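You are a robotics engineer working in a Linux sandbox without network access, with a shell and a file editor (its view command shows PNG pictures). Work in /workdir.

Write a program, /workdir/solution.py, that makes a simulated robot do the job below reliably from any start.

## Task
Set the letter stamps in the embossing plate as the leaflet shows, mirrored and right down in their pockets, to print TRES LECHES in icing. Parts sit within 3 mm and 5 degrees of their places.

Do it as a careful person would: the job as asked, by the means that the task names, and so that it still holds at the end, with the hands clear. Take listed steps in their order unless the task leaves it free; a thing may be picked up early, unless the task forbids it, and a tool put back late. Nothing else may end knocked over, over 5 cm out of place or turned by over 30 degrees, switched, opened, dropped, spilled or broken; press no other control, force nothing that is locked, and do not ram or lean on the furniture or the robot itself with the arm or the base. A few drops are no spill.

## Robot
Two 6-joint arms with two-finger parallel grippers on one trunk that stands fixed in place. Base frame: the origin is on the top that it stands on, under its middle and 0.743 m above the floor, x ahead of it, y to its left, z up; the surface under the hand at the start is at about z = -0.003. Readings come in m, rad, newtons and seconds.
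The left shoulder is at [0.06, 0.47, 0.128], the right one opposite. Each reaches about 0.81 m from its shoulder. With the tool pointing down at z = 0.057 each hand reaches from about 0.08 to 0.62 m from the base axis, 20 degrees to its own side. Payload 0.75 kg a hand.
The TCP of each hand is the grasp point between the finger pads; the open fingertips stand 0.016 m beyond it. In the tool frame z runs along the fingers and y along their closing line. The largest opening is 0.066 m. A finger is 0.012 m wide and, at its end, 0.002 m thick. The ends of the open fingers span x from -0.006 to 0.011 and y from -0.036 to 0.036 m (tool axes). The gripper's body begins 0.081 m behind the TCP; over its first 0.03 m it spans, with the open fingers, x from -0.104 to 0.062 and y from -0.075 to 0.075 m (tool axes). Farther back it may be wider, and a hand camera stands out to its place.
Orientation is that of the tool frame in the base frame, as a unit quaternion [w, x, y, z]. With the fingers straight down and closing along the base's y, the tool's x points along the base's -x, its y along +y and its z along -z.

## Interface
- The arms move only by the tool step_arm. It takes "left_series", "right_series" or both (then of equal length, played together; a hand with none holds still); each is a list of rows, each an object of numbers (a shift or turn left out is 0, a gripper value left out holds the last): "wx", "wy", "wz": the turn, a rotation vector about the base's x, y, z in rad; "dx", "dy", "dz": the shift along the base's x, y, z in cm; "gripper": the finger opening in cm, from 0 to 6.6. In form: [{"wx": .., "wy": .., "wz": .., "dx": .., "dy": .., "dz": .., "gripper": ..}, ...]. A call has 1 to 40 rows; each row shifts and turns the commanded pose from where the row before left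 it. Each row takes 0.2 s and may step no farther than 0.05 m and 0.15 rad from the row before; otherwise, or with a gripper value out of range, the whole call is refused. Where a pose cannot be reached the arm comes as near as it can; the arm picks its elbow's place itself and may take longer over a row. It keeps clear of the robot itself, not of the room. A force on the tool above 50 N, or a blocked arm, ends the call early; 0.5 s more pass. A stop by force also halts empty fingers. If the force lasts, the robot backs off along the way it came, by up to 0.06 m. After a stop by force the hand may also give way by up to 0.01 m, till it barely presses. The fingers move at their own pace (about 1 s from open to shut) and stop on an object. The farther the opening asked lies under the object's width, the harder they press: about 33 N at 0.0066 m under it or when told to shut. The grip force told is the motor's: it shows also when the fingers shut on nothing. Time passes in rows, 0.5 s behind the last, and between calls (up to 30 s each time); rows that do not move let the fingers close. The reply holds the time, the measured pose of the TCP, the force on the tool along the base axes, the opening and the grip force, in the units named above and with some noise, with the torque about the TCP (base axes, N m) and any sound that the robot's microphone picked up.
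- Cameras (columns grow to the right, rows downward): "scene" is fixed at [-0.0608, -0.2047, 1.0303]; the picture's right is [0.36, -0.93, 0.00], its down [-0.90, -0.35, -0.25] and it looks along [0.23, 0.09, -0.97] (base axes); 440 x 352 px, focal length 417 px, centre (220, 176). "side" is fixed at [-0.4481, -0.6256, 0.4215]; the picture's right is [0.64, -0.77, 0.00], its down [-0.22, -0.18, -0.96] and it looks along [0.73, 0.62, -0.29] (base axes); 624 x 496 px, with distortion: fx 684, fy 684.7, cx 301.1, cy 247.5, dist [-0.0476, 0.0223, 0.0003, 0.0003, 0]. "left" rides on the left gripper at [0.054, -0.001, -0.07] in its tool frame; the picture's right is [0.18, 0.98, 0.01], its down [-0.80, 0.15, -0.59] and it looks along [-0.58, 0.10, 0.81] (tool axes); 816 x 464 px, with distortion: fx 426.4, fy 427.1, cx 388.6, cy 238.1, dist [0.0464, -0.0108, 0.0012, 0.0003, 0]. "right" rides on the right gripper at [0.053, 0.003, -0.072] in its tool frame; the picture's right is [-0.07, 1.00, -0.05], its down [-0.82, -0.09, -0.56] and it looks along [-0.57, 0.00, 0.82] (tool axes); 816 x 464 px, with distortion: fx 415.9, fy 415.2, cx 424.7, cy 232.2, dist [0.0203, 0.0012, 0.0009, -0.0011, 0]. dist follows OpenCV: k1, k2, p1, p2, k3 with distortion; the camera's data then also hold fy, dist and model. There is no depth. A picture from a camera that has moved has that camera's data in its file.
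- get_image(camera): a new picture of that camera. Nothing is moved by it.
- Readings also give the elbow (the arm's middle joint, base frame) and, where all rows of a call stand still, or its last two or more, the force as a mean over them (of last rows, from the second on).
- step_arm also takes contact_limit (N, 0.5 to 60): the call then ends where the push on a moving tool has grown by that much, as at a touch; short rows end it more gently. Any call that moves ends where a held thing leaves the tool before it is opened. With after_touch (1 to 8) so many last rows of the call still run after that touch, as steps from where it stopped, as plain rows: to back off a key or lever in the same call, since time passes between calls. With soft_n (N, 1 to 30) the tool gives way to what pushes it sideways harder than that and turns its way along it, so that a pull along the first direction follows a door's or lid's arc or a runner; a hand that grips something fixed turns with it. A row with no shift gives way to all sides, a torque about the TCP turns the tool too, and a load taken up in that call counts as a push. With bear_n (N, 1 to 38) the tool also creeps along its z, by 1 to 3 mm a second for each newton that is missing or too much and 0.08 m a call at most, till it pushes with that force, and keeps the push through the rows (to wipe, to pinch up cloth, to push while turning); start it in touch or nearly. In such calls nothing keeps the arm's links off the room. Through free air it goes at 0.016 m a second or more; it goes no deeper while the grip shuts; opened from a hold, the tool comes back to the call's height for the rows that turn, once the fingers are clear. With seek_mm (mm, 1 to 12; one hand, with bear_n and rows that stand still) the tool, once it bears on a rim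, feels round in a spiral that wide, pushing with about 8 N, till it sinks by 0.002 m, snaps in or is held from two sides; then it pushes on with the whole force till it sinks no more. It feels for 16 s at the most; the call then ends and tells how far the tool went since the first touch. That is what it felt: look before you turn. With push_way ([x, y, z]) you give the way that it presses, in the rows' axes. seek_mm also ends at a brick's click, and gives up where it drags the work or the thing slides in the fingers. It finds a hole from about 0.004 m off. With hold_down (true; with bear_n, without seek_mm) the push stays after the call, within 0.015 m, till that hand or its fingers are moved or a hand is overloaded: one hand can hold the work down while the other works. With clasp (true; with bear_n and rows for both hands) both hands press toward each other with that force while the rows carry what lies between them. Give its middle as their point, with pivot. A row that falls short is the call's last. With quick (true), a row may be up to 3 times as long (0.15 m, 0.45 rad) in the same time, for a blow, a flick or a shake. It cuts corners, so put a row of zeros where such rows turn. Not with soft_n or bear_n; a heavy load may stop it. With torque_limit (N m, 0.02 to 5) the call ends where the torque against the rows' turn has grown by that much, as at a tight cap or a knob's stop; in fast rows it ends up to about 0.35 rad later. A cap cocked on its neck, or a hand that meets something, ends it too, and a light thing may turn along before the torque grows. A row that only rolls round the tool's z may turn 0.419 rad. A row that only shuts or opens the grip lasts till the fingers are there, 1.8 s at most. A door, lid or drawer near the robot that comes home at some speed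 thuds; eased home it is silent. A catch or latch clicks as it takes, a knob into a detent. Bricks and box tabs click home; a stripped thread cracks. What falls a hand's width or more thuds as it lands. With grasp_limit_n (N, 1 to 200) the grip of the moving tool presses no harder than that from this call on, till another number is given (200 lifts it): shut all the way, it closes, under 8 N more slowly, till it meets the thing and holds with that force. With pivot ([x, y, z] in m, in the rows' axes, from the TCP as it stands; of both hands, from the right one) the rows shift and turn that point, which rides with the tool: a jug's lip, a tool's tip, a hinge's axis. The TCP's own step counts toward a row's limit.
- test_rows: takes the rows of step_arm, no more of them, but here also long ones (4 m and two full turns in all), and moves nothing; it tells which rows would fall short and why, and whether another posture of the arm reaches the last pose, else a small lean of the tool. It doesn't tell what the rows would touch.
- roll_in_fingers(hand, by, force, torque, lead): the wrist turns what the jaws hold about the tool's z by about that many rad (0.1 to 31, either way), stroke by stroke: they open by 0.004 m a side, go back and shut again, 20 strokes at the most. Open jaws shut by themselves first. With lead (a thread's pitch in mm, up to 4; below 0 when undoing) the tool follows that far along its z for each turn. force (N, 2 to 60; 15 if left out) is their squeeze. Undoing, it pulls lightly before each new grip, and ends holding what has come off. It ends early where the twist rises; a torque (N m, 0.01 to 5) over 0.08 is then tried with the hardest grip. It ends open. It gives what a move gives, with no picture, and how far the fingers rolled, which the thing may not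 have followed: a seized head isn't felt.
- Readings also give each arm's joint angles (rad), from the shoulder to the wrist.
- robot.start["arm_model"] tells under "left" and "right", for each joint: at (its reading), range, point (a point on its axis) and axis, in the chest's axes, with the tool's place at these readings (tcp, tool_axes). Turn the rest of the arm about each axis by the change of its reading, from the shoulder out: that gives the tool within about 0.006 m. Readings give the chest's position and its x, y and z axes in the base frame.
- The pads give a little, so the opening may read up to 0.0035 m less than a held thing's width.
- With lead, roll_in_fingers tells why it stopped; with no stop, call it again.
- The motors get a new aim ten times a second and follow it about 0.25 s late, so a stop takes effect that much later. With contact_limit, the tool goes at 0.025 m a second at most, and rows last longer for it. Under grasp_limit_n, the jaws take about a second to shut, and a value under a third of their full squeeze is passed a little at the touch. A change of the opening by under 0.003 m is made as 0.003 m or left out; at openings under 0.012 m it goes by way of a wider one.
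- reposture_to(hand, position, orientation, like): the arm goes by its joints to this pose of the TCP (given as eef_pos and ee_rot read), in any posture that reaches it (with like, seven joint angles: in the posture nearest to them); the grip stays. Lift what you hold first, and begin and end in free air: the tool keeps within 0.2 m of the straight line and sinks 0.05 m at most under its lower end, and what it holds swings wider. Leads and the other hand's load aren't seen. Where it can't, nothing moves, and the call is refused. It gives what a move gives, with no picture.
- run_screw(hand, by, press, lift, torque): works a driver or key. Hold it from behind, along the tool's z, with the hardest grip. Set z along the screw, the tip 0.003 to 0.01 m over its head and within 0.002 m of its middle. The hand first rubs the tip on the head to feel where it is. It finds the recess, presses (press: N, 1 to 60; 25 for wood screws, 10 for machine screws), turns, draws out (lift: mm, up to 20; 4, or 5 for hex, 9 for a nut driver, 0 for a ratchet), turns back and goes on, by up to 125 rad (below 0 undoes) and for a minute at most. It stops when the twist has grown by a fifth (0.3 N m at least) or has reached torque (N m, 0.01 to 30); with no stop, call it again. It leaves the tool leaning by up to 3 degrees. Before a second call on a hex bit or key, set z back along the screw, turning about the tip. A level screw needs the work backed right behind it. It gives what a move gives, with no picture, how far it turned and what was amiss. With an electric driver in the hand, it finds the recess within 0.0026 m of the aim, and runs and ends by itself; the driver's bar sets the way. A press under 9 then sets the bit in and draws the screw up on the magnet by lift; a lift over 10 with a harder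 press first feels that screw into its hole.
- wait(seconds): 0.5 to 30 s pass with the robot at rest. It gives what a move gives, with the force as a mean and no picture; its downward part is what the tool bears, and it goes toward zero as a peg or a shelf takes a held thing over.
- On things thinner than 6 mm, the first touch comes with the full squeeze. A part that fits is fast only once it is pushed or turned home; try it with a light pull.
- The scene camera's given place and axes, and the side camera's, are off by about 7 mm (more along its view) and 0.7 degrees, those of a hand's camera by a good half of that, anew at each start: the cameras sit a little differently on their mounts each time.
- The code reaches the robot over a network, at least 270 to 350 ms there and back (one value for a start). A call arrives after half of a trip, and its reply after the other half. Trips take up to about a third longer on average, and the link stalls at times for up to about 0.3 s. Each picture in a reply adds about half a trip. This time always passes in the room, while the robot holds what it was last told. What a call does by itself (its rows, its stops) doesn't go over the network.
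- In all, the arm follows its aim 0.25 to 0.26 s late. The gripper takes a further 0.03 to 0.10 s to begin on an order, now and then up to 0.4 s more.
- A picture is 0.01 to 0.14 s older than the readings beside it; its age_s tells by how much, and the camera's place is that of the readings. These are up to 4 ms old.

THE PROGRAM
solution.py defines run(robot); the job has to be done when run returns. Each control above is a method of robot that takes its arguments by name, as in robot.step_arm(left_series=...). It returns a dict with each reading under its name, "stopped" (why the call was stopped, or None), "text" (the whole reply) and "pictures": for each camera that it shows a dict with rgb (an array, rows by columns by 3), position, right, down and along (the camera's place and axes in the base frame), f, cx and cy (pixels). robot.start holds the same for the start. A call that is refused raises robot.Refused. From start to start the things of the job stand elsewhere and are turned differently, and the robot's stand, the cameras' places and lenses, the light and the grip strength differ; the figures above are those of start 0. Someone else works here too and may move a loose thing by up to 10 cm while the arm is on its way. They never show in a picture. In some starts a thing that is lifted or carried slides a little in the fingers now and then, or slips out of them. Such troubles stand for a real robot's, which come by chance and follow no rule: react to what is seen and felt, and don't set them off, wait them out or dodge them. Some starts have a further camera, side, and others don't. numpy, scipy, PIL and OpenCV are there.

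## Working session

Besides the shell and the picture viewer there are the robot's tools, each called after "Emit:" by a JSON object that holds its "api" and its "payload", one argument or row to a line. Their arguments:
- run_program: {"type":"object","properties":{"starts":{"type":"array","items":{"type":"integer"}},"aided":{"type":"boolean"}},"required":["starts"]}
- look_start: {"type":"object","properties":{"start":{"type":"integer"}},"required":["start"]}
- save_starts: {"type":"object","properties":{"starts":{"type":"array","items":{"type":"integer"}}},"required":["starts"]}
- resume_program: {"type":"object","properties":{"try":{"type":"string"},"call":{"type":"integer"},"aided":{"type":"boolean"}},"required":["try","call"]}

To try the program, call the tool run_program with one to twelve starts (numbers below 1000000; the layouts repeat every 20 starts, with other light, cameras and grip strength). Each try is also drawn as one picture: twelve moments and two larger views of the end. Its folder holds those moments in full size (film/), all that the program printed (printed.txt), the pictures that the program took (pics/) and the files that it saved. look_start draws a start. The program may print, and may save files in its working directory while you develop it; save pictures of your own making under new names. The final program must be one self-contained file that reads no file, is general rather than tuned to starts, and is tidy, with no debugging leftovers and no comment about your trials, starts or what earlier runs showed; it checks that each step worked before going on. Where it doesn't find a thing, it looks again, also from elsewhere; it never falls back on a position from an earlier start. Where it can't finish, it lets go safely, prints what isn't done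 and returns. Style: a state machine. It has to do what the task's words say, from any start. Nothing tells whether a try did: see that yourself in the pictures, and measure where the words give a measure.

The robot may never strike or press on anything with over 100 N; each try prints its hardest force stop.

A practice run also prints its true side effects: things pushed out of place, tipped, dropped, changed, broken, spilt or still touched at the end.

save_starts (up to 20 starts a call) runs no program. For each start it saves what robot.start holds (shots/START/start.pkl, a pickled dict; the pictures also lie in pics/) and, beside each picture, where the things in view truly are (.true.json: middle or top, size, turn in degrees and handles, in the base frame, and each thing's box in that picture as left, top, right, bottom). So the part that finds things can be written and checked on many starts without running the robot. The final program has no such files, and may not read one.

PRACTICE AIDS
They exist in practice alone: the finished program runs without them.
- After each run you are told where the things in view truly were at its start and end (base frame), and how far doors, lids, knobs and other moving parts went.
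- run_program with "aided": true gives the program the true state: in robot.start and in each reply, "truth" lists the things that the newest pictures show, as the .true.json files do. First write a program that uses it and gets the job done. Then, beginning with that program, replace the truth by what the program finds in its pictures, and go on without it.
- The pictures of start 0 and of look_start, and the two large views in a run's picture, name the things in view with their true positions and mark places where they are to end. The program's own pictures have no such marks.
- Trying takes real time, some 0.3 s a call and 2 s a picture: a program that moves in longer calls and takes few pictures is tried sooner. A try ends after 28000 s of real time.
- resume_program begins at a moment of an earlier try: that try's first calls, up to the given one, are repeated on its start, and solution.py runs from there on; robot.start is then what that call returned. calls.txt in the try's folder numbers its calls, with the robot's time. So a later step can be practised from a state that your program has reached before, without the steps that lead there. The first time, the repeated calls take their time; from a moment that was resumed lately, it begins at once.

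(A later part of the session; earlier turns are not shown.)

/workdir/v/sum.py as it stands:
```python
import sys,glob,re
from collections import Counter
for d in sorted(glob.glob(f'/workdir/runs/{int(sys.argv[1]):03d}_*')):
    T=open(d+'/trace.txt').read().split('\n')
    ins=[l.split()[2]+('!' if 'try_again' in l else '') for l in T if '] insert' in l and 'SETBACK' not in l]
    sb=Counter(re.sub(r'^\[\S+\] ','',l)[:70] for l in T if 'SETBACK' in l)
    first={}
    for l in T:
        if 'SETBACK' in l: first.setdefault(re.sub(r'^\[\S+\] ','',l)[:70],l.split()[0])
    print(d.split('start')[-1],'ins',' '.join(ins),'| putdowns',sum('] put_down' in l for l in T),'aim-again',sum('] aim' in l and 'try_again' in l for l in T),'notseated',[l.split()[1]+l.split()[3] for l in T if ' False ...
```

Emit:
{"api": "run_program", "payload": {
  "starts": [40,47,42,43,45,49,50,51]
}}

```text
start 40: the program ran to its end; ended at 3499 s after 1679 calls; force stops 0; side effects: none; picture: runs/010_start40/film.png
truly, at the start (base frame, m): embossing plate middle [0.223, 0.034, 0.007], turned -87.0 degrees; letter t stamp middle [0.24, 0.236, 0.015], turned 53.0 degrees; letter r stamp middle [0.249, -0.244, 0.016], turned 23.0 degrees; letter e stamp middle [0.19, -0.393, 0.007], turned -49.0 degrees; letter s stamp middle [0.14, 0.311, 0.016], turned -60.0 degrees; letter l stamp middle [0.21, 0.38, 0.015], turned -97.0 degrees; letter e stamp middle [0.317, -0.32, 0.009], turned 79.0 degrees; letter c stamp middle [0.272, 0.208, 0.016], turned 127.0 degrees; letter h stamp middle [0.14, -0.229, 0.015], turned -91.0 degrees; letter e stamp middle [0.227, 0.334, 0.015], turned -66.0 degrees; letter s stamp middle [0.304, -0.167, 0.016], turned -3.0 degrees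; letter board middle [0.196, -0.233, 0.001], turned -95.0 degrees; letter a stamp middle [0.145, -0.167, 0.016], turned 85.0 degrees; embosser leaflet middle [0.47, -0.034, 0.139], turned -98.0 degrees; stamp board middle [0.231, 0.28, 0.001], turned -99.0 degrees; letter p stamp middle [0.165, 0.228, 0.016], turned -91.0 degrees
truly, at the end (base frame, m): embossing plate middle [0.222, 0.033, 0.007], turned -87.0 degrees; letter t stamp middle [0.252, -0.006, 0.019], turned -87.0 degrees; letter r stamp middle [0.251, 0.02, 0.019], turned -87.0 degrees; letter e stamp middle [0.196, -0.009, 0.019], turned -87.0 degrees; letter s stamp middle [0.249, 0.075, 0.019], turned -88.0 degrees; letter l stamp middle [0.197, -0.036, 0.019], turned -87.0 degrees; letter e stamp middle [0.319, -0.062, 0.007], turned -60.0 degrees; letter c stamp middle [0.195, 0.018, 0.019], turned -87.0 degrees; letter h stamp middle [0.194, 0.045, 0.019], turned -87.0 degrees; letter e stamp middle [0.25, 0.047, 0.019], turned -87.0 degrees; letter s stamp middle [0.304, -0.167, 0.016], turned -3.0 degrees; stamp board middle [0.231, 0.28, 0.001], turned -99.0 degrees; letter p stamp middle [0.165, 0.228, 0.016], turned -91.0 degrees; letter board middle [0.196, -0.233, 0.001], turned -95.0 degrees; letter a stamp middle [0.145, -0.167, 0.016], turned 85.0 degrees
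Not done: the fingers did not close squarely on stamp E. Not set: E (pocket 9), S (pocket 10).

start 47: the program ran to its end; ended at 1316 s after 803 calls; force stops 0; side effects: none; picture: runs/010_start47/film.png
truly, at the start (base frame, m): embossing plate middle [0.241, 0.048, 0.001], turned -94.0 degrees; letter t stamp middle [0.223, -0.153, 0.009], turned -94.0 degrees; letter r stamp middle [0.206, 0.268, 0.01], turned -54.0 degrees; letter e stamp middle [0.1, -0.34, 0.001], turned 5.0 degrees; letter s stamp middle [0.343, 0.239, 0.006], turned -146.0 degrees; letter l stamp middle [0.101, 0.276, 0.001], turned 68.0 degrees; letter e stamp middle [0.277, -0.373, 0.001], turned 178.0 degrees; letter c stamp middle [0.286, 0.268, 0.01], turned 51.0 degrees; letter h stamp middle [0.088, -0.165, 0.009], turned 145.0 degrees; letter e stamp middle [0.217, 0.382, 0.005], turned 174.0 degrees; letter s stamp middle [0.195, -0.218, 0.01], turned 50.0 degrees; embosser leaflet middle [0.492, -0.036, 0.121], turned -90.0 degrees; letter p stamp middle [0.177, 0.214, 0.01], turned -86.0 degrees; stamp board middle [0.236, 0.27, -0.005], turned -94.0 degrees; letter board middle [0.175, -0.215, -0.005], turned -99.0 degrees; letter a stamp middle [0.131, -0.147, 0.01], turned 81.0 degrees
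truly, at the end (base frame, m): embossing plate middle [0.24, 0.047, 0.001], turned -94.0 degrees; letter t stamp middle [0.265, 0.005, 0.013], turned -94.0 degrees; letter r stamp middle [0.266, 0.032, 0.013], turned -94.0 degrees; letter e stamp middle [0.1, -0.34, 0.001], turned 5.0 degrees; letter s stamp middle [0.27, 0.086, 0.013], turned -93.0 degrees; letter l stamp middle [0.208, -0.019, 0.013], turned -94.0 degrees; letter e stamp middle [0.209, 0.008, 0.013], turned -94.0 degrees; letter c stamp middle [0.211, 0.035, 0.013], turned -93.0 degrees; letter h stamp middle [0.213, 0.062, 0.013], turned 86.0 degrees; letter e stamp middle [0.268, 0.058, 0.013], turned -94.0 degrees; letter s stamp middle [0.195, -0.219, 0.01], turned 50.0 degrees; stamp board middle [0.235, 0.271, -0.005], turned -93.0 degrees; letter p stamp middle [0.177, 0.214, 0.01], turned -85.0 degrees; letter board middle [0.175, -0.215, -0.005], turned -99.0 degrees; letter a stamp middle [0.131, -0.148, 0.01], turned 81.0 degrees
Not done: the right arm fell short. Not set: E (pocket 9), S (pocket 10).

start 42: the program ran to its end; ended at 1101 s after 615 calls; force stops 0; side effects: none; picture: runs/010_start42/film.png
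truly, at the start (base frame, m): embossing plate middle [0.342, -0.055, 0.003], turned -99.0 degrees; letter t stamp middle [0.356, -0.196, 0.011], turned -73.0 degrees; letter r stamp middle [0.353, -0.298, 0.012], turned 110.0 degrees; letter e stamp middle [0.295, -0.459, 0.003], turned 71.0 degrees; letter s stamp middle [0.253, -0.318, 0.012], turned 72.0 degrees; letter l stamp middle [0.115, 0.176, 0.003], turned -9.0 degrees; letter e stamp middle [0.508, -0.433, 0.003], turned -7.0 degrees; letter c stamp middle [0.286, 0.213, 0.012], turned -121.0 degrees; letter h stamp middle [0.404, 0.154, 0.011], turned 157.0 degrees; letter e stamp middle [0.187, 0.314, 0.003], turned 124.0 degrees; letter s stamp middle [0.327, 0.198, 0.012], turned -85.0 degrees; letter p stamp middle [0.267, 0.148, 0.012], turned -81.0 degrees; stamp board middle [0.32, 0.208, -0.003], turned -89.0 degrees; embosser leaflet middle [0.572, -0.031, 0.136], turned -88.0 degrees; letter a stamp middle [0.27, -0.222, 0.011], turned 90.0 degrees; letter board middle [0.324, -0.281, -0.003], turned -90.0 degrees
truly, at the end (base frame, m): embossing plate middle [0.343, -0.059, 0.003], turned -98.0 degrees; letter t stamp middle [0.365, -0.102, 0.015], turned -98.0 degrees; letter r stamp middle [0.369, -0.076, 0.015], turned -98.0 degrees; letter e stamp middle [0.373, -0.049, 0.015], turned -98.0 degrees; letter s stamp middle [0.377, -0.022, 0.015], turned 81.0 degrees; letter l stamp middle [0.306, -0.121, 0.015], turned -98.0 degrees; letter e stamp middle [0.321, -0.015, 0.015], turned -98.0 degrees; letter c stamp middle [0.314, -0.068, 0.015], turned -98.0 degrees; letter h stamp middle [0.318, -0.041, 0.015], turned 82.0 degrees; letter e stamp middle [0.31, -0.094, 0.015],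 turned -98.0 degrees; letter s stamp middle [0.325, 0.013, 0.015], turned 82.0 degrees; letter board middle [0.324, -0.281, -0.003], turned -90.0 degrees; letter a stamp middle [0.27, -0.222, 0.011], turned 90.0 degrees; stamp board middle [0.32, 0.208, -0.003], turned -89.0 degrees; letter p stamp middle [0.267, 0.148, 0.012], turned -81.0 degrees
All stamps of TRES LECHES are set.

start 43: the program ran to its end; ended at 1183 s after 692 calls; force stops 0; side effects: none; picture: runs/010_start43/film.png
truly, at the start (base frame, m): embossing plate middle [0.35, -0.064, 0.01], turned -115.0 degrees; letter t stamp middle [0.314, -0.253, 0.018], turned 160.0 degrees; letter r stamp middle [0.294, 0.205, 0.018], turned 20.0 degrees; letter e stamp middle [0.047, -0.191, 0.01], turned -56.0 degrees; letter s stamp middle [0.293, -0.398, 0.018], turned 113.0 degrees; letter l stamp middle [0.207, 0.34, 0.01], turned -63.0 degrees; letter e stamp middle [0.349, 0.159, 0.018], turned 16.0 degrees; letter c stamp middle [0.375, 0.126, 0.018], turned 148.0 degrees; letter h stamp middle [0.146, -0.255, 0.01], turned -90.0 degrees; letter e stamp middle [0.373, 0.316, 0.01], turned 11.0 degrees; letter s stamp middle [0.307, -0.342, 0.018], turned 79.0 degrees; letter p stamp middle [0.298, 0.128, 0.018], turned -89.0 degrees; stamp board middle [0.361, 0.182, 0.004], turned -97.0 degrees; letter a stamp middle [0.243, -0.258, 0.018], turned 83.0 degrees; letter board middle [0.291, -0.325, 0.004], turned -97.0 degrees; embosser leaflet middle [0.584, -0.08, 0.141], turned -103.0 degrees
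truly, at the end (base frame, m): embossing plate middle [0.35, -0.064, 0.01], turned -115.0 degrees; letter t stamp middle [0.358, -0.112, 0.022], turned -115.0 degrees; letter r stamp middle [0.37, -0.088, 0.022], turned -115.0 degrees; letter e stamp middle [0.381, -0.063, 0.022], turned -114.0 degrees; letter s stamp middle [0.392, -0.039, 0.022], turned 65.0 degrees; letter l stamp middle [0.297, -0.113, 0.022], turned -115.0 degrees; letter e stamp middle [0.307, -0.088, 0.022], turned -115.0 degrees; letter c stamp middle [0.319, -0.064, 0.022], turned -115.0 degrees; letter h stamp middle [0.33, -0.039, 0.022], turned 65.0 degrees; letter e stamp middle [0.342, -0.015, 0.022], turned -115.0 degrees; letter s stamp middle [0.353, 0.01, 0.022], turned 65.0 degrees; letter board middle [0.291, -0.325, 0.004], turned -97.0 degrees; letter a stamp middle [0.243, -0.258, 0.018], turned 83.0 degrees; stamp board middle [0.361, 0.182, 0.004], turned -97.0 degrees; letter p stamp middle [0.298, 0.128, 0.018], turned -89.0 degrees
All stamps of TRES LECHES are set.

start 45: the program ran to its end; ended at 1193 s after 736 calls; force stops 0; side effects: none; picture: runs/010_start45/film.png
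truly, at the start (base frame, m): embossing plate middle [0.366, 0.062, 0.0], turned -85.0 degrees; letter t stamp middle [0.395, -0.114, 0.008], turned 99.0 degrees; letter e stamp middle [0.195, -0.136, 0.0], turned -45.0 degrees; letter s stamp middle [0.373, -0.26, 0.008], turned 109.0 degrees; letter l stamp middle [0.24, 0.493, 0.0], turned 86.0 degrees; letter e stamp middle [0.43, 0.255, 0.008], turned -88.0 degrees; letter c stamp middle [0.353, 0.288, 0.008], turned 68.0 degrees; letter h stamp middle [0.352, -0.216, 0.008], turned 141.0 degrees; letter e stamp middle [0.214, 0.369, 0.0], turned -144.0 degrees; letter s stamp middle [0.289, -0.228, 0.008], turned 51.0 degrees; letter a stamp middle [0.297, -0.145, 0.008], turned 86.0 degrees; letter p stamp middle [0.292, 0.268, 0.008], turned -81.0 degrees; letter board middle [0.347, -0.206, -0.006], turned -94.0 degrees; stamp board middle [0.344, 0.327, -0.006], turned -89.0 degrees; embosser leaflet middle [0.607, 0.109, 0.133], turned -100.0 degrees
truly, at the end (base frame, m): embossing plate middle [0.372, 0.069, 0.0], turned -87.0 degrees; letter t stamp middle [0.402, 0.03, 0.012], turned -87.0 degrees; letter r stamp middle [0.4, 0.057, 0.012], turned -87.0 degrees; letter e stamp middle [0.346, 0.026, 0.012], turned -87.0 degrees; letter s stamp middle [0.34, 0.135, 0.012], turned -87.0 degrees; letter l stamp middle [0.348, 0.0, 0.012], turned -87.0 degrees; letter e stamp middle [0.399, 0.083, 0.012], turned -87.0 degrees; letter c stamp middle [0.345, 0.054, 0.012], turned -87.0 degrees; letter h stamp middle [0.343, 0.081, 0.012], turned 93.0 degrees; letter e stamp middle [0.342, 0.107, 0.012], turned -87.0 degrees; letter s stamp middle [0.397, 0.11, 0.012], turned -87.0 degrees; stamp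 board middle [0.344, 0.327, -0.006], turned -89.0 degrees; letter p stamp middle [0.292, 0.268, 0.008], turned -81.0 degrees; letter board middle [0.347, -0.206, -0.006], turned -94.0 degrees; letter a stamp middle [0.297, -0.145, 0.008], turned 86.0 degrees
All stamps of TRES LECHES are set.

start 49: the program ran to its end; ended at 1061 s after 626 calls; force stops 0; side effects: none; picture: runs/010_start49/film.png
truly, at the start (base frame, m): embossing plate middle [0.282, -0.058, 0.0], turned -87.0 degrees; letter t stamp middle [0.338, -0.235, 0.008], turned -148.0 degrees; letter r stamp middle [0.28, -0.392, 0.008], turned -154.0 degrees; letter e stamp middle [0.066, -0.314, 0.0], turned 53.0 degrees; letter s stamp middle [0.279, 0.12, 0.008], turned 153.0 degrees; letter l stamp middle [0.29, 0.375, 0.0], turned 7.0 degrees; letter e stamp middle [0.226, 0.204, 0.008], turned -93.0 degrees; letter c stamp middle [0.359, -0.29, 0.008], turned -136.0 degrees; letter h stamp middle [0.19, -0.318, 0.008], turned -9.0 degrees; letter e stamp middle [0.418, 0.323, 0.0], turned 49.0 degrees; letter s stamp middle [0.296, 0.179, 0.008], turned 40.0 degrees; embosser leaflet middle [0.532, 0.003, 0.12], turned -81.0 degrees; letter p stamp middle [0.219, 0.144, 0.008], turned -82.0 degrees; letter a stamp middle [0.232, -0.247, 0.008], turned 92.0 degrees; letter board middle [0.29, -0.306, -0.006], turned -88.0 degrees; stamp board middle [0.276, 0.205, -0.006], turned -90.0 degrees
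truly, at the end (base frame, m): embossing plate middle [0.282, -0.058, 0.0], turned -87.0 degrees; letter t stamp middle [0.312, -0.097, 0.012], turned -87.0 degrees; letter r stamp middle [0.311, -0.07, 0.012], turned -87.0 degrees; letter e stamp middle [0.31, -0.043, 0.012], turned -87.0 degrees; letter s stamp middle [0.308, -0.016, 0.012], turned -87.0 degrees; letter l stamp middle [0.258, -0.127, 0.012], turned -87.0 degrees; letter e stamp middle [0.257, -0.1, 0.012], turned -87.0 degrees; letter c stamp middle [0.255, -0.073, 0.012], turned -87.0 degrees; letter h stamp middle [0.253, -0.046, 0.012], turned -87.0 degrees; letter e stamp middle [0.252, -0.019, 0.012], turned -87.0 degrees; letter s stamp middle [0.251, 0.008, 0.012], turned -87.0 degrees; letter board middle [0.29, -0.306, -0.006], turned -88.0 degrees; letter a stamp middle [0.232, -0.247, 0.008], turned 92.0 degrees; stamp board middle [0.276, 0.205, -0.006], turned -90.0 degrees; letter p stamp middle [0.219, 0.144, 0.008], turned -82.0 degrees
All stamps of TRES LECHES are set.

start 50: the program ran to its end; ended at 1204 s after 733 calls; force stops 0; side effects: none; picture: runs/010_start50/film.png
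truly, at the start (base frame, m): embossing plate middle [0.284, -0.004, 0.008], turned -99.0 degrees; letter t stamp middle [0.309, -0.213, 0.017], turned 12.0 degrees; letter r stamp middle [0.222, -0.252, 0.017], turned -89.0 degrees; letter e stamp middle [0.175, -0.379, 0.009], turned -31.0 degrees; letter s stamp middle [0.18, -0.255, 0.017], turned -142.0 degrees; letter l stamp middle [0.164, 0.26, 0.017], turned 93.0 degrees; letter e stamp middle [0.341, -0.382, 0.009], turned 60.0 degrees; letter c stamp middle [0.256, 0.27, 0.017], turned -125.0 degrees; letter h stamp middle [0.336, 0.206, 0.017], turned -171.0 degrees; letter e stamp middle [0.397, 0.402, 0.009], turned -70.0 degrees; letter s stamp middle [0.233, 0.312, 0.017], turned 172.0 degrees; embosser leaflet middle [0.504, 0.001, 0.142], turned -99.0 degrees; letter p stamp middle [0.191, 0.207, 0.017], turned -89.0 degrees; stamp board middle [0.252, 0.259, 0.003], turned -97.0 degrees; letter a stamp middle [0.184, -0.181, 0.017], turned 89.0 degrees; letter board middle [0.237, -0.241, 0.003], turned -91.0 degrees
truly, at the end (base frame, m): embossing plate middle [0.284, -0.005, 0.008], turned -99.0 degrees; letter t stamp middle [0.305, -0.049, 0.021], turned -99.0 degrees; letter r stamp middle [0.309, -0.022, 0.021], turned -99.0 degrees; letter e stamp middle [0.262, 0.04, 0.021], turned -99.0 degrees; letter s stamp middle [0.266, 0.066, 0.021], turned -99.0 degrees; letter l stamp middle [0.246, -0.067, 0.021], turned -98.0 degrees; letter e stamp middle [0.249, -0.041, 0.021], turned -99.0 degrees; letter c stamp middle [0.254, -0.014, 0.021], turned -99.0 degrees; letter h stamp middle [0.258, 0.013, 0.021], turned -99.0 degrees; letter e stamp middle [0.313, 0.005, 0.021], turned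 -99.0 degrees; letter s stamp middle [0.317, 0.031, 0.021], turned -99.0 degrees; stamp board middle [0.252, 0.259, 0.003], turned -97.0 degrees; letter board middle [0.237, -0.241, 0.003], turned -91.0 degrees; letter p stamp middle [0.191, 0.207, 0.017], turned -89.0 degrees; letter a stamp middle [0.184, -0.181, 0.017], turned 89.0 degrees
All stamps of TRES LECHES are set.

start 51: the program ran to its end; ended at 1213 s after 697 calls; force stops 0; side effects: none; picture: runs/010_start51/film.png
truly, at the start (base frame, m): embossing plate middle [0.36, 0.05, 0.005], turned -104.0 degrees; letter t stamp middle [0.342, -0.102, 0.006], turned -94.0 degrees; letter r stamp middle [0.19, 0.222, 0.006], turned 121.0 degrees; letter e stamp middle [0.352, 0.25, 0.014], turned -164.0 degrees; letter s stamp middle [0.285, 0.308, 0.015], turned 134.0 degrees; letter l stamp middle [0.275, -0.355, 0.014], turned 154.0 degrees; letter e stamp middle [0.355, -0.32, 0.014], turned -86.0 degrees; letter c stamp middle [0.247, -0.256, 0.014], turned -145.0 degrees; letter h stamp middle [0.397, 0.218, 0.014], turned 83.0 degrees; letter e stamp middle [0.351, 0.347, 0.014], turned -78.0 degrees; letter s stamp middle [0.335, -0.249, 0.014], turned 119.0 degrees; letter p stamp middle [0.286, 0.212, 0.015], turned -77.0 degrees; stamp board middle [0.333, 0.273, 0.0], turned -85.0 degrees; letter a stamp middle [0.266, -0.21, 0.014], turned 100.0 degrees; letter board middle [0.327, -0.256, 0.0], turned -80.0 degrees; embosser leaflet middle [0.623, 0.07, 0.129], turned -94.0 degrees
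truly, at the end (base frame, m): embossing plate middle [0.357, 0.049, 0.005], turned -104.0 degrees; letter t stamp middle [0.375, 0.003, 0.018], turned -103.0 degrees; letter r stamp middle [0.381, 0.029, 0.018], turned -104.0 degrees; letter e stamp middle [0.321, 0.016, 0.018], turned -104.0 degrees; letter s stamp middle [0.394, 0.081, 0.018], turned 76.0 degrees; letter l stamp middle [0.315, -0.01, 0.018], turned -104.0 degrees; letter e stamp middle [0.34, 0.094, 0.018], turned -104.0 degrees; letter c stamp middle [0.327, 0.042, 0.018], turned -104.0 degrees; letter h stamp middle [0.334, 0.068, 0.018], turned -103.0 degrees; letter e stamp middle [0.388, 0.055, 0.018], turned -103.0 degrees; letter s stamp middle [0.346, 0.121, 0.018], turned -104.0 degrees; stamp board middle [0.333, 0.273, 0.0], turned -85.0 degrees; letter board middle [0.327, -0.256, 0.0], turned -80.0 degrees; letter p stamp middle [0.286, 0.212, 0.015], turned -77.0 degrees; letter a stamp middle [0.266, -0.21, 0.014], turned 100.0 degrees
All stamps of TRES LECHES are set.
```

```bash
cd /workdir; python3 v/sum.py 10
```

```text
40 ins 9 10 12 13 10 10 17 15 | putdowns 20 aim-again 0 notseated [] lost ['[494-497]', '[619-626]', '[693-698]'] surveys 3 text 0 test 7 [('[352-354]', 'grasp SETBACK the right hand has no way down', 7), ('[485-491]', 'grasp SETBACK stamp C did not lie as it had been seen', 1), ('[836-851]', 'grasp SETBACK the fingers did not close squarely on stamp E', 1)]
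42 ins 16 10 9 12 22 10 9 10 9 18 | putdowns 0 aim-again 0 notseated [] lost [] surveys 0 text 0 test 0 []
43 ins 10 17 11 12 12 9 10 13 10 11 | putdowns 2 aim-again 0 notseated ['421L', '682L'] lost [] surveys 0 text 0 test 0 []
45 ins 14 9 16 13 16 10 12 16 13 13 | putdowns 0 aim-again 0 notseated ['265E', '536H', '714S', '730S'] lost ['[210-213]'] surveys 1 text 0 test 0 [('[201-207]', 'grasp SETBACK stamp E did not lie as it had been seen', 1)]
47 ins 18 9 12 25! 14 20 9 11 16 | putdowns 0 aim-again 0 notseated [] lost ['[339-346]', '[471-474]'] surveys 1 text 0 test 22 [('[462-468]', 'grasp SETBACK stamp C did not lie as it had been seen', 1), ('[652-655]', 'grasp SETBACK the right hand has no way down', 1), ('[661-662]', 'grasp SETBACK the right arm fell short', 19), ('[663-664]', 'locate SETBACK the right arm fell short', 4), ('[671-677]', 'locate SETBACK the right arm has no way to where it is needed', 1)]
49 ins 11 8 13 9 9 11 14 8 12 16 | putdowns 0 aim-again 0 notseated ['550E'] lost [] surveys 0 text 0 test 2 [('[195-197]', 'grasp SETBACK the right hand has no way down', 2)]
50 ins 10 10 11 14 9 14 9 9 12 9 | putdowns 0 aim-again 0 notseated [] lost ['[96-101]', '[301-308]', '[309-312]', '[405-408]'] surveys 1 text 0 test 4 [('[368-370]', 'grasp SETBACK the right hand has no way down', 4), ('[396-402]', 'grasp SETBACK stamp E did not lie as it had been seen', 1)]
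51 ins 12 9 11 12 10 9 14 9 10 26! 27! 22 | putdowns 0 aim-again 0 notseated [] lost [] surveys 0 text 0 test 0 []
```

```bash
cd /workdir && wc -l src/*.py && cat src/70_job.py
```

```text
  158 src/10_geometry.py
  180 src/20_view.py
   36 src/25_fingers.py
   97 src/30_plate.py
   51 src/35_calibration.py
  194 src/40_stamps.py
  118 src/45_survey.py
  139 src/50_arm.py
  200 src/55_planning.py
  152 src/60_bench.py
  440 src/70_job.py
 1765 total
# -------------------------------------------------------- the state machine

SURVEY_LINES = (0.27, 0.35, 0.2)
SURVEY_STOPS = ((0.41, 90), (0.28, 90), (0.15, 90), (0.47, -90), (0.35, -90), (0.23, -90), (0.11, -90))
PLATE_STOPS = (((0, 0.12, 0.19), -90), ((-0.05, 0.06, 0.14), 0), ((-0.02, 0, 0.12), 70), ((0, 0.07, 0.08), -90))
OVERVIEW_YAWS = (0, 60, -60, 100, -100, 30, -30, 140, -140)
RELEASE_PLAY = 12 * MM
ENTERED = POCKET_DEPTH - 1.2 * MM  # over its seat, where the pocket's walls begin to guide a stamp

# How often each of these may happen for one pocket before the job is given up.
PATIENCE = {"survey": 6, "plan": 20, "setback": 25}


class Job:
    """Each state is a method that does one step, checks it and returns the next state."""

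    def __init__(self, robot):
        self.robot = robot
        self.arms = [Arm(robot, name) for name in ("left", "right")]
        self.bench = Bench(self.arms)
        self.arm, self.pocket = self.arms[0], 0
        self.scene = self.stamp = self.plan = self.hold = None
        self.spent = Counter()
        self.fruitless = []  # places where the letter was looked for in vain
        self.approaches = 0
        self.unsure = False  # whether things may lie elsewhere than last seen
        self.trouble = "no reason is known"

    def run(self):
        state = self.prepare
        while state:
            try:
                state = state()
            except (Setback, self.robot.Refused) as setback:
                self.trouble = str(setback)
                state = self.recover if self.may_spend("setback") else self.give_up

    @property
    def letter(self):
        return LETTERS[self.pocket]

    def may_spend(self, effort):
        self.spent[effort, self.pocket] += 1
        return self.spent[effort, self.pocket] <= PATIENCE[effort]

    # -- motions and checks that several states share

    def take_arm(self, arm):
        """Only one arm is over the work at a time."""
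        if arm is not self.arm:
            self.travel(self.arm.rest_pose)
            self.arm = arm

    def rise(self):
        top = self.bench.obstacles().raised(self.arm.pose)
        height = top[2, 3] - self.arm.pose[2, 3]
        if height > 10 * MM:
            self.arm.ease(top, -Z, [height / 2, 0])

    def travel(self, goal):
        self.rise()
        arm, obstacles = self.arm, self.bench.obstacles()
        goal = obstacles.raised(goal)
        stops = next(filter(arm.can_follow, routes(arm, goal, obstacles)), None)
        if stops:
            arm.move(stops)
        if not (stops and close(arm.pose, goal, 45 * MM, 15 * DEG)):
            arm.shun(goal)
            raise Setback(f"the {arm.name} arm has no way to where it is needed")

    def hover(self, tool, distance=0.0):
        """Travels to above a pose and makes sure of the way down to it."""
        self.travel(shifted(tool, -distance * tool[:3, 2]))
        if not self.arm.can_follow([shifted(tool, -6 * MM * Z), self.bench.obstacles().raised(tool)]):
            self.arm.shun(tool)
            raise Setback(f"the {self.arm.name} hand has no way down")

    def vantage(self, point, back, height, yaws):
        """An arm and a clear pose from which it sees the point; yaws count from the arm's line to it."""
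        obstacles = self.bench.obstacles()
        arms = sorted(self.arms, key=lambda arm: length(arm.outward(point)) - 0.06 * (arm is self.arm))
        for arm, yaw in product(arms, yaws):
            facing = pointing_down(heading(arms[0].outward(point)) + yaw * DEG)
            pose = make_pose(facing, point + back * facing[:, 0] + height * Z)
            if arm.reaches(pose, 0.5) and obstacles.gap(pose, FULL_OPENING) > 15 * MM:
                return arm, pose
        return None

    def shot_from(self, arm, pose):
        self.take_arm(arm)
        self.travel(pose)
        arm.grip(FULL_OPENING)
        return arm.shot()

    def look_from(self, arm, pose):
        return arm.view(self.shot_from(arm, pose))

    def overview(self, point, attempt=0):
        """A view of a point from above; each attempt is made from another side."""
        for back, height in ((0.03, 0.09), (0.08, 0.09), (0.13, 0.12)):
            vantage = self.vantage(point, back, height, np.roll(OVERVIEW_YAWS, -attempt))
            if vantage:
                return self.look_from(*vantage)
        raise Setback("a place is out of the hand cameras' sight")

    def sweep(self, arm):
        """Pictures of an arm's half of the table, in each survey along another line."""
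        line = SURVEY_LINES[(self.spent["survey", self.pocket] - 1) % len(SURVEY_LINES)]
        poses = [make_pose(pointing_down(arm.side * yaw * DEG), (max(line, 0.6 * aside), arm.side * aside, 0.33))
                 for aside, yaw in SURVEY_STOPS]
        poses = [arm.within(pose, 0.42) for pose in poses]
        return [self.shot_from(arm, pose) for pose in poses if arm.reluctance(pose) < np.inf]

    def sight_plate(self, shot):
        view = self.arm.view(shot)
        fit = find_plate(view, self.bench.table + PLATE_HEIGHT, self.bench.plate, doubt=3)
        if fit is None or fit.support.sum() < 45:
            return []
        self.bench.plate = fit.pose
        return [Sighting(self.arm.calibration, shot.joints, inverse(view.pose) @ fit.pose, fit.error)]

    def pick_out(self, view, point):
        found = [stamp for stamp in self.bench.study(view, self.arm.white, point) if stamp.promise(self.letter) > 0]
        return min(found, key=lambda stamp: apart(stamp.centre, point), default=None)

    def holding(self):
        return self.hold is not None and self.arm.opening > 12 * MM

    def check_hold(self):
        if not self.holding():
            raise Setback(f"stamp {self.letter} slipped out of the fingers")

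    def miss(self, target):
        """How far the held stamp is from a pose."""
        return (self.arm.pose @ self.hold)[:3, 3] - target[:3, 3]

    def lower(self, target):
        """Lowers the held stamp toward a pose till something bears it; gives how far over the pose that is."""
        tool = target @ inverse(self.hold)
        self.arm.ease(tool, Z, [42 * MM, 34 * MM, 26 * MM])
        for height in np.array([14, 6, 0, -4, -8, -12, -16]) * MM:
            self.arm.move([shifted(tool, height * Z)], 4 * MM)
            left = self.miss(target)[2]
            if left - height > (3.5 * MM if left < 3 * MM else 12 * MM):
                break
        return left

    def let_go(self, opening):
        """Takes the load off the hand first, so that it doesn't jump as the fingers open."""
        self.arm.move([shifted(self.arm.pose, 2 * MM * Z)], 3 * MM)
        self.arm.grip(opening)
        self.hold = None

    def inspect(self, pockets):
        """Looks at set stamps from up to three sides; those that don't sit right count as loose again."""
        for attempt in range(3):
            if pockets:
                view = self.overview(carry(self.bench.plate, POCKETS[min(pockets)] * [0.6, 0, 0]), attempt)
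                self.bench.track_plate(view)
                pockets = [pocket for pocket in pockets if not self.bench.is_seated(view, pocket)]
        for pocket in pockets:
            self.trouble = f"stamp {LETTERS[pocket]} did not sit right in its pocket"
            self.stamp = self.bench.expect(LETTERS[pocket], self.bench.seat(pocket))
            self.bench.filled.discard(pocket)

    # -- states

    def prepare(self):
        """Takes both arms out of the fixed camera's way and finds the leaflet, to keep clear of it."""
        for arm in self.arms:
            radius = max(length(arm.outward(arm.pose[:3, 3])) - 0.1, 0.22)
            arm.move([shifted(arm.within(arm.pose, radius), 30 * MM * Z), arm.rest_pose])
        picture = self.robot.get_image(camera="scene")["pictures"]["scene"]
        self.scene = View(picture, camera_pose(picture))
        self.bench.leaflet = find_leaflet(self.scene, self.bench.table)
        return self.calibrate

    def calibrate(self):
        """Each hand looks over its half of the table, and at the plate from several sides."""
        if not self.may_spend("survey"):
            return self.give_up
        bench, sweeps, sightings = self.bench, {}, []
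        for arm in self.arms:
            sweeps[arm] = self.sweep(arm)
            arm.find_mount(sweeps[arm])
            own = [sighting for shot in sweeps[arm][:-5:-1] for sighting in self.sight_plate(shot)]
            for offset, yaw in PLATE_STOPS if bench.plate is not None else ():
                position = bench.plate[:3, 3] + np.array(offset) * [1, arm.side, 1]
                pose = arm.within(make_pose(pointing_down(arm.side * yaw * DEG), position), 0.52)
                if arm.reaches(pose, 0.4) and bench.obstacles().gap(pose, FULL_OPENING) > (35 if own else 80) * MM:
                    own += self.sight_plate(self.shot_from(arm, pose))
            sightings.append(own)
        enough = min(map(len, sightings)) >= 4
        plate = calibrate([arm.calibration for arm in self.arms], sum(sightings, []), bench.plate) if enough else None
        if plate is None:
            bench.plate, self.trouble = None, "the plate was not found"
            return self.calibrate
        bench.plate, bench.table = plate, plate[2, 3] - PLATE_HEIGHT
        for arm, shots in sweeps.items():
            arm.white = plate_white(map(arm.view, shots), plate)
        views = [(arm.view(shot), arm.white) for arm, shots in sweeps.items() for shot in shots]
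        bench.place_leaflet(self.scene, [view for view, _ in views])
        bench.take_stock(views)
        return self.choose

    def survey(self):
        """Looks over the whole table again, and closely over the plate."""
        if not self.may_spend("survey"):
            return self.give_up
        bench, arms = self.bench, sorted(self.arms, key=lambda arm: arm is not self.arm)
        views = [(arm.view(shot), arm.white) for arm in arms for shot in self.sweep(arm)]
        views.sort(key=lambda entry: -entry[0].sees(carry(bench.plate, PLATE_BORDER.points)).sum())
        self.unsure = not any(bench.track_plate(view) for view, _ in views)
        bench.take_stock(views)
        for end in (45 * MM * X, -45 * MM * X):
            view = self.overview(carry(bench.plate, end), self.spent["survey", self.pocket])
            self.unsure &= not bench.track_plate(view)
            bench.study(view, self.arm.white, carry(bench.plate, end))
        return self.choose

    def choose(self):
        """Picks the next pocket in the leaflet's order, and the handiest stamp that may belong in it."""
        def promise(stamp):
            return min(stamp.promise(self.letter), 1.5) / (1 if stamp.read else 3 ** self.looks_in_vain(stamp.centre))

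        bench = self.bench
        empty = [pocket for pocket in range(len(LETTERS)) if pocket not in bench.filled]
        if not empty:
            return self.proofread
        if empty[0] != self.pocket:
            self.pocket, self.fruitless = empty[0], []
        likely = [stamp for stamp in bench.stamps if promise(stamp) > 0.15 / 2 ** self.spent["survey", self.pocket]]
        if not likely:
            self.trouble = f"no loose stamp {self.letter} was found"
        if self.unsure or not likely:
            return self.survey
        nearer = min(self.arms, key=lambda arm: length(arm.outward(bench.seat(self.pocket)[:3, 3])))
        self.stamp = max(likely, key=lambda stamp: promise(stamp) * (
            1 + (stamp is self.stamp) + 2 * bench.over_plate(stamp.centre) - 0.4 * length(nearer.outward(stamp.centre))))
        return self.locate

    def looks_in_vain(self, point):
        return sum(apart(point, other) < 20 * MM for other in self.fruitless)

    def locate(self):
        """Looks at the stamp closely, and from all sides if its letter doesn't show."""
        point = self.stamp.centre
        self.fruitless.append(point)
        stamp = self.pick_out(self.overview(point, self.looks_in_vain(point) - 1), point)
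        if stamp is None:
            self.trouble = f"stamp {self.letter} was not where it had been seen"
            self.unsure = len(self.fruitless) % 5 == 0
            return self.choose
        self.fruitless.pop()
        for yaw in (0, 90, 160, -90):
            vantage = None if stamp.read else self.vantage(stamp.centre, 0.08, 0.07, (yaw, yaw - 25, yaw + 25))
            if vantage:
                stamp = self.pick_out(self.look_from(*vantage), stamp.centre) or stamp
        if any(other.read and other is not stamp and apart(other.centre, stamp.centre) < 14 * MM
               for other in self.bench.stamps):
            return self.choose
        if not stamp.read:
            stamp.pose = letter_down(stamp.pose)
        self.stamp = stamp
        return self.decide

    def decide(self):
        """Plans the stamp's next move."""
        if not self.may_spend("plan"):
            return self.give_up
        obstacles = self.bench.obstacles(but=self.stamp)
        endings = finishes(self.arms, self.bench.seats(self.pocket), obstacles)
        spots = self.bench.free_spots(self.stamp.centre, but=self.stamp)
        self.plan = plan_move(self.arms, self.stamp.pose, spots, endings, obstacles) if endings else NO_PLAN
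        if self.plan.grasp is None:
            self.trouble = f"no hand can take stamp {self.letter} to its pocket"
            self.fruitless.append(self.stamp.centre)
            return self.survey
        return self.grasp

    def grasp(self):
        """Measures the stamp once more from just above it, takes it and lifts it."""
        stamp, (_, arm, hold, opening) = self.stamp, self.plan.grasp
        tool = stamp.pose @ inverse(hold)
        self.take_arm(arm)
        self.hover(tool, HOVER + 25 * MM)
        arm.grip(max(opening, 38 * MM))
        arm.ease(tool, -tool[:3, 2], [HOVER + 10 * MM, HOVER])
        found = find_stamp(arm.look(), self.letter, stamp.centre, self.bench.over_plate(stamp.centre))
        if found:
            alike = symmetries(self.letter) if shows_letter(found[1]) else QUARTER_TURNS
            pose = nearest_alike(found[1].pose, stamp.pose, alike)
        if not (found and close(pose, stamp.pose, 12 * MM, 15 * DEG)):
            arm.shun(tool, FAILURE_COST / 4)
            raise Setback(f"stamp {self.letter} did not lie as it had been seen")
        stamp.pose, tool = pose, pose @ inverse(hold)
        arm.grip(opening)
        arm.ease(tool, -tool[:3, 2], np.array([24, 16, 11, 5, 0]) * MM)
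        if not close(arm.pose, tool, 5.5 * MM, 6 * DEG):
            arm.shun(tool, FAILURE_COST / 4)
            raise Setback(f"the fingers did not get down beside stamp {self.letter}")
        self.hold = inverse(arm.pose) @ pose
        self.hold[1, 3] = 0
        arm.grip(0)
        if abs(arm.opening + 1.5 * MM - gripped_width(hold)) > 2.5 * MM:
            self.let_go(opening)
            arm.shun(tool, FAILURE_COST)
            raise Setback(f"the fingers did not close squarely on stamp {self.letter}")
        self.bench.stamps = self.bench.others(stamp)
        self.approaches = 0
        return self.carry_over

    def carry_over(self):
        """Carries the stamp, low, to above where it is to go."""
        self.rise()
        self.check_hold()
        self.hover(self.plan.target @ inverse(self.hold))
        self.check_hold()
        return self.aim if self.plan.final else self.put_down

    def put_down(self):
        """Lets the stamp go once the table bears it."""
        target = self.plan.target
        if self.lower(target) > 13 * MM:
            self.bench.spots = self.bench.spots[apart(self.bench.spots, target[:3, 3]) > 40 * MM]
            raise Setback("something lay where a stamp was to be put down")
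        self.stamp = self.bench.expect(self.letter, self.arm.pose @ self.hold)
        self.let_go(gripped_width(self.hold) + RELEASE_PLAY)
        return self.choose

    def aim(self):
        """Measures the stamp in the fingers and the plate under it, each time from lower down."""
        arm, bench, seat = self.arm, self.bench, self.plan.target
        stamp_seen = plate_seen = False
        for heights in ([46 * MM], [37 * MM, 29 * MM], [21 * MM, 14 * MM]):
            arm.ease(seat @ inverse(self.hold), Z, heights)
            self.check_hold()
            view = arm.look()
            hold = find_held_stamp(view.relative_to(arm.pose), self.letter, self.hold)
            if hold is not None:
                self.hold, stamp_seen = hold, True
            plate_seen |= bench.track_plate(view, [carry(arm.pose @ self.hold, STAMP_HULL)], 0.3 if plate_seen else 1)
            seat = nearest_alike(bench.seat(self.pocket), seat, symmetries(self.letter))
            self.plan, tool = self.plan._replace(target=seat), seat @ inverse(self.hold)
            if len(heights) > 1 and not (stamp_seen and plate_seen):
                self.unsure = not plate_seen
                arm.shun(tool, FAILURE_COST)
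                raise Setback(f"stamp {self.letter} could not be measured against the plate")
            if not arm.reaches(tool, 0.4) or bench.obstacles().hand_gap(tool) < 4 * MM:
                raise Setback(f"stamp {self.letter} can't be set as it is held")
            if length(self.miss(seat)[:2]) > 12 * MM:
                break
        if length(self.miss(seat)[:2]) < 4.5 * MM and close(arm.pose, tool, 25 * MM, 3.5 * DEG):
            return self.insert
        self.trouble = f"stamp {self.letter} could not be lined up with its pocket"
        return self.try_again

    def insert(self):
        """Lowers the stamp bit by bit, steering with the wrist, whose steps are the finest, and pushes it home."""
        arm, seat = self.arm, self.plan.target
        tool, asked, steered = arm.pose, self.miss(seat)[2], np.zeros(3)
        for _ in range(50):
            aside, height = self.miss(seat) * [1, 1, 0], self.miss(seat)[2]
            if height - asked > (3 * MM if height < 1.2 * MM else 14 * MM) or length(steered) > 10 * MM:
                break
            if height > ENTERED and length(aside) > np.interp(height - POCKET_DEPTH, (MM, 4 * MM), (0.6, 2.5)) * MM:
                shift = -unit(aside) * np.clip(0.7 * length(aside), 0.7 * MM, 1.5 * MM)
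                tool, steered = arm.kinematics.swung(tool, shift), steered + shift
            else:
                drop = 1.3 * MM if ENTERED < height < POCKET_DEPTH + 4 * MM else 2.5 * MM
                tool, asked = shifted(tool, -drop * Z), asked - drop
            arm.move([tool], 3 * MM)
            self.check_hold()
        if self.miss(seat)[2] < POCKET_DEPTH / 2:
            return self.release
        self.trouble = f"stamp {self.letter} did not go into its pocket"
        return self.try_again

    def try_again(self):
        """Takes the stamp up for a new approach; after three it is put down, to be held in another way."""
        self.approaches += 1
        if self.approaches >= 3:
            self.arm.shun(self.plan.target @ inverse(self.hold), FAILURE_COST)
            raise Setback(self.trouble)
        return self.carry_over

    def release(self):
        """Lets the stamp go and checks from above that it sits right."""
        arm, bench = self.arm, self.bench
        self.let_go(gripped_width(self.hold) + RELEASE_PLAY)
        bench.filled.add(self.pocket)
        arm.ease(arm.pose, Z, [20 * MM, 28 * MM])
        view = arm.look()
        bench.track_plate(view)
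        if not bench.is_seated(view, self.pocket):
            self.inspect([self.pocket])
        return self.choose

    def proofread(self):
        """Checks all stamps once more."""
        for side in (1, -1):
            self.inspect([pocket for pocket in self.bench.filled if side * POCKETS[pocket, 0] > 0])
        return self.finish if len(self.bench.filled) == len(LETTERS) else self.choose

    def recover(self):
        """After a setback: goes on with the hand up, and first puts down a stamp that it still holds."""
        if self.hold is not None and not self.holding():
            self.hold, self.unsure = None, True
        self.rise()
        if self.arm.white is None:
            return self.prepare
        if self.hold is None:
            return self.choose
        here, obstacles = self.arm.pose[:3, 3], self.bench.obstacles()
        endings = finishes(self.arms, self.bench.seats(self.pocket), obstacles)
        grasp = Grasp(0, self.arm, self.hold, self.arm.opening)
        self.plan = put_down_plan([grasp], here, self.bench.free_spots(here), endings, obstacles, np.inf)
        return self.carry_over if self.plan.grasp else self.give_up

    def finish(self):
        self.travel(self.arm.rest_pose)
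        print("All stamps of", " ".join(WORDS), "are set.")

    def give_up(self):
        """Puts a held stamp back where it was taken from, takes the hand clear and tells what isn't done."""
        try:
            if self.holding():
                self.travel(self.stamp.pose @ inverse(self.hold))
                self.lower(self.stamp.pose)
                self.let_go(gripped_width(self.hold) + RELEASE_PLAY)
            self.travel(self.arm.rest_pose)
        except (Setback, self.robot.Refused) as setback:
            print("The hand could not be taken clear:", setback)
        missing = [f"{letter} (pocket {pocket + 1})" for pocket, letter in enumerate(LETTERS)
                   if pocket not in self.bench.filled]
        print(f"Not done: {self.trouble}. Not set: {', '.join(missing) or 'none'}.")


def run(robot):
    Job(robot).run()
```

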